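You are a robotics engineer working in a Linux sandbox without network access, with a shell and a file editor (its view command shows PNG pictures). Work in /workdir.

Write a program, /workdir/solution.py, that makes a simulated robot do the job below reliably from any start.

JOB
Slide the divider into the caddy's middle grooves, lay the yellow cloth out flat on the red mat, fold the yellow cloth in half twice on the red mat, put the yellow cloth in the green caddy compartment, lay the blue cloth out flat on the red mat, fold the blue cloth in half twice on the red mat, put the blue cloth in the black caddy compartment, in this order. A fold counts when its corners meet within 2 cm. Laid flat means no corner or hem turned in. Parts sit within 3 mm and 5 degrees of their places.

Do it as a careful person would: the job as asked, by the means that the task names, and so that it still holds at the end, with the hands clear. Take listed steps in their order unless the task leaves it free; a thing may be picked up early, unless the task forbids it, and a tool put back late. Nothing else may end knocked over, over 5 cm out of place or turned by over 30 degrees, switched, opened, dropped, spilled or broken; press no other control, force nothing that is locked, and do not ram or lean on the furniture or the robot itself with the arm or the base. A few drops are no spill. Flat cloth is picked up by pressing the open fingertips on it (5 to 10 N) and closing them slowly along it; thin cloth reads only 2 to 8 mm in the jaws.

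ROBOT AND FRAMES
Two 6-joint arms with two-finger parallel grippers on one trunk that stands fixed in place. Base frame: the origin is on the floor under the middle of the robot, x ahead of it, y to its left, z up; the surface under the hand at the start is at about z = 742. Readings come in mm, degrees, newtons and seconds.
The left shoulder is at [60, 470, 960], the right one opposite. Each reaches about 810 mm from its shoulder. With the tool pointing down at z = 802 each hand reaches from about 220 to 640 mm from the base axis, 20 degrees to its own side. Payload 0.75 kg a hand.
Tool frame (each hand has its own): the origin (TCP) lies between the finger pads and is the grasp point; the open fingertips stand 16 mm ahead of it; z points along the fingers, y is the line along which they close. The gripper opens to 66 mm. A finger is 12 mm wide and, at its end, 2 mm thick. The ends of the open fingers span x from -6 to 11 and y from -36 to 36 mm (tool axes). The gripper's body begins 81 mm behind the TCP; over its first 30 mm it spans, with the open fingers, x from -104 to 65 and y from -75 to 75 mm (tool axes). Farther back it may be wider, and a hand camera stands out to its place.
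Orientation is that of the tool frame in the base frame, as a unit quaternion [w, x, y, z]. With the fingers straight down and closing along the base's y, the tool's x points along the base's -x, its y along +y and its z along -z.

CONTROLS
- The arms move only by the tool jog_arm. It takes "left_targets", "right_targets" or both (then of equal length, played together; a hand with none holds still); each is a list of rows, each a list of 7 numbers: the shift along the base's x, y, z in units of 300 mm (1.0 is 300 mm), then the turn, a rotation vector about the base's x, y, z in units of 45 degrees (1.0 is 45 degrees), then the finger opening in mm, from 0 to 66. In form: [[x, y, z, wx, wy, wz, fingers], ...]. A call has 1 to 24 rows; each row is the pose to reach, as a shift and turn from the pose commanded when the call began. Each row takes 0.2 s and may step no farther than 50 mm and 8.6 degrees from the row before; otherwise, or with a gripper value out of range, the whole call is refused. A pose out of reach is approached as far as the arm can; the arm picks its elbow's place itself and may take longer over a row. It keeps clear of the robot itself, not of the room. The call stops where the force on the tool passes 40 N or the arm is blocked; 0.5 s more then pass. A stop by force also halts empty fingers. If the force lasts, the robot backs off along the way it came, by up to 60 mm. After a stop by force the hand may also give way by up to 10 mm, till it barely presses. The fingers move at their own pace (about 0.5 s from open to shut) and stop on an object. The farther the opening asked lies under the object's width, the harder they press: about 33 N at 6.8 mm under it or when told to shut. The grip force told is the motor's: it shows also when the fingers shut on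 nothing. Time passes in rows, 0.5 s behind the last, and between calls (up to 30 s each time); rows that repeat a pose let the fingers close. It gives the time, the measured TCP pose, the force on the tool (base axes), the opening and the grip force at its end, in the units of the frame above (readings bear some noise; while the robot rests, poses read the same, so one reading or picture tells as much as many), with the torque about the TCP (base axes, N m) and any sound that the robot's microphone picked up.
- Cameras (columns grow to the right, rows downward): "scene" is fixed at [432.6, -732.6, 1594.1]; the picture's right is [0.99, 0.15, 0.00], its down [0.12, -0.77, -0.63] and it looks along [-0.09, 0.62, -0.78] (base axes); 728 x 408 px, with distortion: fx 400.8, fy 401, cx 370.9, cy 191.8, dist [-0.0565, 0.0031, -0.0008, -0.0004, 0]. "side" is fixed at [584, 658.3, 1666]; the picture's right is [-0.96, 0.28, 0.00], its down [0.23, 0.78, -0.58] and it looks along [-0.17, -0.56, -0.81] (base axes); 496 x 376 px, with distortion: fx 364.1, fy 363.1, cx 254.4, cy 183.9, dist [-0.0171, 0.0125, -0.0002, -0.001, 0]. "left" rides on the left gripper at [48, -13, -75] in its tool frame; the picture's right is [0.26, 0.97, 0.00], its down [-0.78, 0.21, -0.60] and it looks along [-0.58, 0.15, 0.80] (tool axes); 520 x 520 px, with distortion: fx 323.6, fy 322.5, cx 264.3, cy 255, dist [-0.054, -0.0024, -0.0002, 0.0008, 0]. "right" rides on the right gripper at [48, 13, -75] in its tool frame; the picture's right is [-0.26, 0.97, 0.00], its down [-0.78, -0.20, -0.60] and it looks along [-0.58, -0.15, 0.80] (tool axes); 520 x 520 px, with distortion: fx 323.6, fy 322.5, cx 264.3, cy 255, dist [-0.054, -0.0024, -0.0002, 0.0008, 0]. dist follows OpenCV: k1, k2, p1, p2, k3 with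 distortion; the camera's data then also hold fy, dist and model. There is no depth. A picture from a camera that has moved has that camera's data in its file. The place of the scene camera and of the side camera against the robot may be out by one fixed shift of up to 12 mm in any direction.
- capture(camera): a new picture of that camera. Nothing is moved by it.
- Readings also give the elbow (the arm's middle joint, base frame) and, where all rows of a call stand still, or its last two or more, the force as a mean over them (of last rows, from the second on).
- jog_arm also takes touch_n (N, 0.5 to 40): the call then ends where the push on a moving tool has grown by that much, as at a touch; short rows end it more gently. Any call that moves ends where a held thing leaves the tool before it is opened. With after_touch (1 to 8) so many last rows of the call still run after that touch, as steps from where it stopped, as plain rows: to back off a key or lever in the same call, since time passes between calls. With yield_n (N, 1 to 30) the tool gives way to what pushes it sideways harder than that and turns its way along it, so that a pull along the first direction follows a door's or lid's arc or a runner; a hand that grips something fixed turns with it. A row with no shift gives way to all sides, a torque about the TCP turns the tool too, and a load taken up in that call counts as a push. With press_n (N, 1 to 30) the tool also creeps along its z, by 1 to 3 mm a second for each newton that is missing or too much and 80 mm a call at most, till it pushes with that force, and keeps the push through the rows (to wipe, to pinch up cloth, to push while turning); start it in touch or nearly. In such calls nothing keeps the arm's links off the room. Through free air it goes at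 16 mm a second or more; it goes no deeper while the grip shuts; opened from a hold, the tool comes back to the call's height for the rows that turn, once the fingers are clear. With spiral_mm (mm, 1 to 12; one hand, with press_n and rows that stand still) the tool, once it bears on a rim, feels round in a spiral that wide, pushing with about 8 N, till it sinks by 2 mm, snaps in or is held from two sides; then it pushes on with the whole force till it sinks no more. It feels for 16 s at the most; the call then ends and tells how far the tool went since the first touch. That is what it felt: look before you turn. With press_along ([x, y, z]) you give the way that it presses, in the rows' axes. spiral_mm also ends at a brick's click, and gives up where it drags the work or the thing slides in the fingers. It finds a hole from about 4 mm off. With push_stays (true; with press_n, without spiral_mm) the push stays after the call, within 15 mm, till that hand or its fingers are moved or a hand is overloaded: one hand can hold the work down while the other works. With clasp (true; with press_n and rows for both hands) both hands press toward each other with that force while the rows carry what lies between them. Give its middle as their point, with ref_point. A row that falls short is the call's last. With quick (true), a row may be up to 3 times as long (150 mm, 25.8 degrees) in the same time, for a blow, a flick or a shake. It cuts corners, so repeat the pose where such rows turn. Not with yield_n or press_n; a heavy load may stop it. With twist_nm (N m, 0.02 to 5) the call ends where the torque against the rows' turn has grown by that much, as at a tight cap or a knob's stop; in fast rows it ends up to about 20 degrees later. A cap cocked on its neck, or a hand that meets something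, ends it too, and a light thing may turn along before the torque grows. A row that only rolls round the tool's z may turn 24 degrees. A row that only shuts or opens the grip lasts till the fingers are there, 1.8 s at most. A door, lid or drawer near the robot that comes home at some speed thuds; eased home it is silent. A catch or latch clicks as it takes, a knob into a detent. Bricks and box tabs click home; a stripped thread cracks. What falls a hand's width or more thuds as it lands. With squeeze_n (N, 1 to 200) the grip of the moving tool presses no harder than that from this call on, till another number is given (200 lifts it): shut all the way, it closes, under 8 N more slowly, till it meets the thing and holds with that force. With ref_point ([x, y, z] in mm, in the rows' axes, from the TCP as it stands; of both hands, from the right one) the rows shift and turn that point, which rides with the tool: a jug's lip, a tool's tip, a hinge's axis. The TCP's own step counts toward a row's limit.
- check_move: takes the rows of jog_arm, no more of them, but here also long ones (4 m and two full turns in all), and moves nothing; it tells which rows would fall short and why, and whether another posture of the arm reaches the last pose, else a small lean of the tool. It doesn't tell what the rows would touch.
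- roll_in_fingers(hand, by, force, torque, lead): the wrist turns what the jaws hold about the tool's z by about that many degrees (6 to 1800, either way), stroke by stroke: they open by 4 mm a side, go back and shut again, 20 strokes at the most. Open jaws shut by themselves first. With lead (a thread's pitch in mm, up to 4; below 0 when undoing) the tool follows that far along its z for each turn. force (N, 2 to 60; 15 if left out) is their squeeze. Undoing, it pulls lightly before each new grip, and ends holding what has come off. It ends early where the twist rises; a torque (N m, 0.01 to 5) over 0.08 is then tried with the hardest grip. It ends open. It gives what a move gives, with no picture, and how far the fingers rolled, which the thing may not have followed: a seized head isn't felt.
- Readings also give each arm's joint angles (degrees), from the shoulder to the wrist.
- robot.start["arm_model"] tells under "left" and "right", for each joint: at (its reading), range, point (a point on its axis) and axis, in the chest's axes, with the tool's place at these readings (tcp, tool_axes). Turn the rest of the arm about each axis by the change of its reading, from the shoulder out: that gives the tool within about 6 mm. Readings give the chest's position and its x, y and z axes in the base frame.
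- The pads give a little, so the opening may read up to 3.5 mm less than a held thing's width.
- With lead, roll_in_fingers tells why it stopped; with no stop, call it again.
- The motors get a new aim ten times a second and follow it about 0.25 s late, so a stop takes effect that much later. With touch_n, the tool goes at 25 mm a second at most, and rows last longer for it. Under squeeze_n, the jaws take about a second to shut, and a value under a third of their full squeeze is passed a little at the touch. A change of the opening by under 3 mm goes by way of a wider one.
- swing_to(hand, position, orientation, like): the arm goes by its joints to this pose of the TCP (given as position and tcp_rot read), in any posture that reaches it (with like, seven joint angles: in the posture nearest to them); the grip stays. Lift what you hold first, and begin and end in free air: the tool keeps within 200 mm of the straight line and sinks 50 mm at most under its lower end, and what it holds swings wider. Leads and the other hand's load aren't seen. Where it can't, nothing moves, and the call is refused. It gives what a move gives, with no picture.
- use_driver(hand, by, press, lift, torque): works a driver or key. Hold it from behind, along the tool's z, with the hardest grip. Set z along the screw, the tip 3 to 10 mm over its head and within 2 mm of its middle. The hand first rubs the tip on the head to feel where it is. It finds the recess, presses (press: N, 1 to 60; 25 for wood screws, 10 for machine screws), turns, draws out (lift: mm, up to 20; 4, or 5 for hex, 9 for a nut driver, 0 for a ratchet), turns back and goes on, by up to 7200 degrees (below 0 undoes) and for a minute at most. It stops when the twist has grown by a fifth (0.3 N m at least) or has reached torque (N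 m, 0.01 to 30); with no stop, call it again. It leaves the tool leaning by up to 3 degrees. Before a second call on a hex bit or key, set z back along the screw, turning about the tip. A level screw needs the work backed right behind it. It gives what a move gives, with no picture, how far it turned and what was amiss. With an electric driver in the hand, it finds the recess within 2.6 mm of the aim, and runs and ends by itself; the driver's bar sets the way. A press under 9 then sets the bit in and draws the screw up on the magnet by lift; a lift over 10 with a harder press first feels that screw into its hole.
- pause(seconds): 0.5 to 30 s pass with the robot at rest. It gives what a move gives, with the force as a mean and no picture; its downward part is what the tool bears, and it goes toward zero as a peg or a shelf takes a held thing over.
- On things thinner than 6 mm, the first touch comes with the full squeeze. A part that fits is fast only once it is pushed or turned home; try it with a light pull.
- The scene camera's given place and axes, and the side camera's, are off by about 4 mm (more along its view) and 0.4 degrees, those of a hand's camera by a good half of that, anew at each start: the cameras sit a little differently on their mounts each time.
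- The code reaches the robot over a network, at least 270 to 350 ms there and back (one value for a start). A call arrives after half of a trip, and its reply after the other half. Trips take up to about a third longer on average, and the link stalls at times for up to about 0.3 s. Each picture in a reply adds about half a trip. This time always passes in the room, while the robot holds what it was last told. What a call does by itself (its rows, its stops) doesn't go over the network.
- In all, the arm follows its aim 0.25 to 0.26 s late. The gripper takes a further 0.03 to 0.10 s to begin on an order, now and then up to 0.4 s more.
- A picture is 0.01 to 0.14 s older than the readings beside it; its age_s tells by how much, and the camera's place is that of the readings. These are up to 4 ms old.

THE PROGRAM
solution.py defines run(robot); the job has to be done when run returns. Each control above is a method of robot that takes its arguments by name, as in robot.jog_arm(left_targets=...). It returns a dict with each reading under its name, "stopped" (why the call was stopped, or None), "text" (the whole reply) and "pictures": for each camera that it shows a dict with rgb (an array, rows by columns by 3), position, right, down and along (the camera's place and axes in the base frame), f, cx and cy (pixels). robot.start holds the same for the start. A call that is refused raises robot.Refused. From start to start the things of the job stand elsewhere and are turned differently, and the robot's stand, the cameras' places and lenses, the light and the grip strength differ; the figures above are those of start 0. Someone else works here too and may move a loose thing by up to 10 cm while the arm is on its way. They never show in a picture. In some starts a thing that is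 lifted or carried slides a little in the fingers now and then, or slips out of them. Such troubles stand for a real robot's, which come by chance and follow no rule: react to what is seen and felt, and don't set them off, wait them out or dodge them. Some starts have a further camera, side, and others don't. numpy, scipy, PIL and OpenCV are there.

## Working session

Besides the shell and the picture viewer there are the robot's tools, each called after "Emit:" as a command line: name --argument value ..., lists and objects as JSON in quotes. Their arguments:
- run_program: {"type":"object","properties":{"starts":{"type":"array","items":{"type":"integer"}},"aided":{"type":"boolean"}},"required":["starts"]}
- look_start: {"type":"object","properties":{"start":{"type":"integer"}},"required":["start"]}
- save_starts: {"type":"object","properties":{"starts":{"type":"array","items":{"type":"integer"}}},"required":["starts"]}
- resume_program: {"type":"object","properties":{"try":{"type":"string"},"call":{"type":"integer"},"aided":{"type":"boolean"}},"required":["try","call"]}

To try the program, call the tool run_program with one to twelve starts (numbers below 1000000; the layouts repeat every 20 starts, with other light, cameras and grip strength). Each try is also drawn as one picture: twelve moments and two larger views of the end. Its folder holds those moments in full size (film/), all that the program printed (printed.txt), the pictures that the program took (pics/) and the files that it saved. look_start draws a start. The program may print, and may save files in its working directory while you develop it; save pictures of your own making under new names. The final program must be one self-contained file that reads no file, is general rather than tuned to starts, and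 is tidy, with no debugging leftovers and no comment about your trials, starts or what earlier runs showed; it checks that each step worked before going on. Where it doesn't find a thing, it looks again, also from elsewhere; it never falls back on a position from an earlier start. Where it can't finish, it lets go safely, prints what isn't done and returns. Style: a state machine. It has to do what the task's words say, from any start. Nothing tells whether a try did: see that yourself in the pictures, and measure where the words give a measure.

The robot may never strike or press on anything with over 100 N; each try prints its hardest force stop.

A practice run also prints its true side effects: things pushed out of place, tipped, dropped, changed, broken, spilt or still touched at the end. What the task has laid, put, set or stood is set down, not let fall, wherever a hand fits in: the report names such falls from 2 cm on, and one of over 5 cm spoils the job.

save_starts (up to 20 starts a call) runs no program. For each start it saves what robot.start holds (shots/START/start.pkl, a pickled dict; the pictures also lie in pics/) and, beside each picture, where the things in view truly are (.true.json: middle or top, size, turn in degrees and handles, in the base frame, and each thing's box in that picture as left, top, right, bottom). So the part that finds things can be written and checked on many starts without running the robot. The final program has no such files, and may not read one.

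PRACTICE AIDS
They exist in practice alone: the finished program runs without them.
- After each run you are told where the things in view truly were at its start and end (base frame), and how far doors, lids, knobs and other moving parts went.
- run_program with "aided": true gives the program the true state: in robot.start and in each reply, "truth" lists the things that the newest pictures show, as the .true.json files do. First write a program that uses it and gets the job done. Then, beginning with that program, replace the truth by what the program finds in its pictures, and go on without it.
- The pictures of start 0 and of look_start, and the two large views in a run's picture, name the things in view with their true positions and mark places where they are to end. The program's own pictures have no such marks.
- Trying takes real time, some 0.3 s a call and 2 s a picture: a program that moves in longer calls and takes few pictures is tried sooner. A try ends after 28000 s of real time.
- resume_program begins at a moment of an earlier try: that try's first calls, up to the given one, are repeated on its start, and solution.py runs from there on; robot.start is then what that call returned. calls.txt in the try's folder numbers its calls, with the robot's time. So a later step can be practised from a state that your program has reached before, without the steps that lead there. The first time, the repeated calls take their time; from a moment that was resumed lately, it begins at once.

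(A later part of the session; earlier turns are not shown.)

View /workdir/pics/o.png

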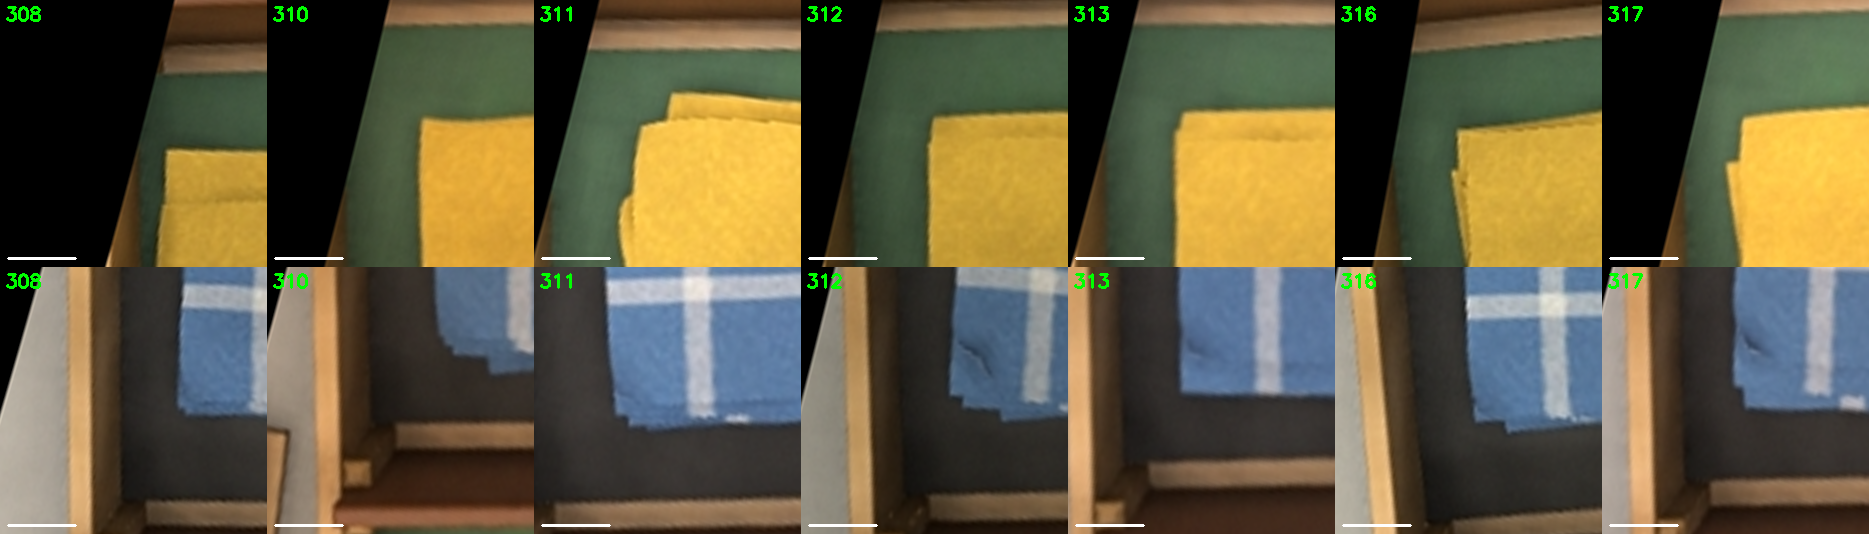

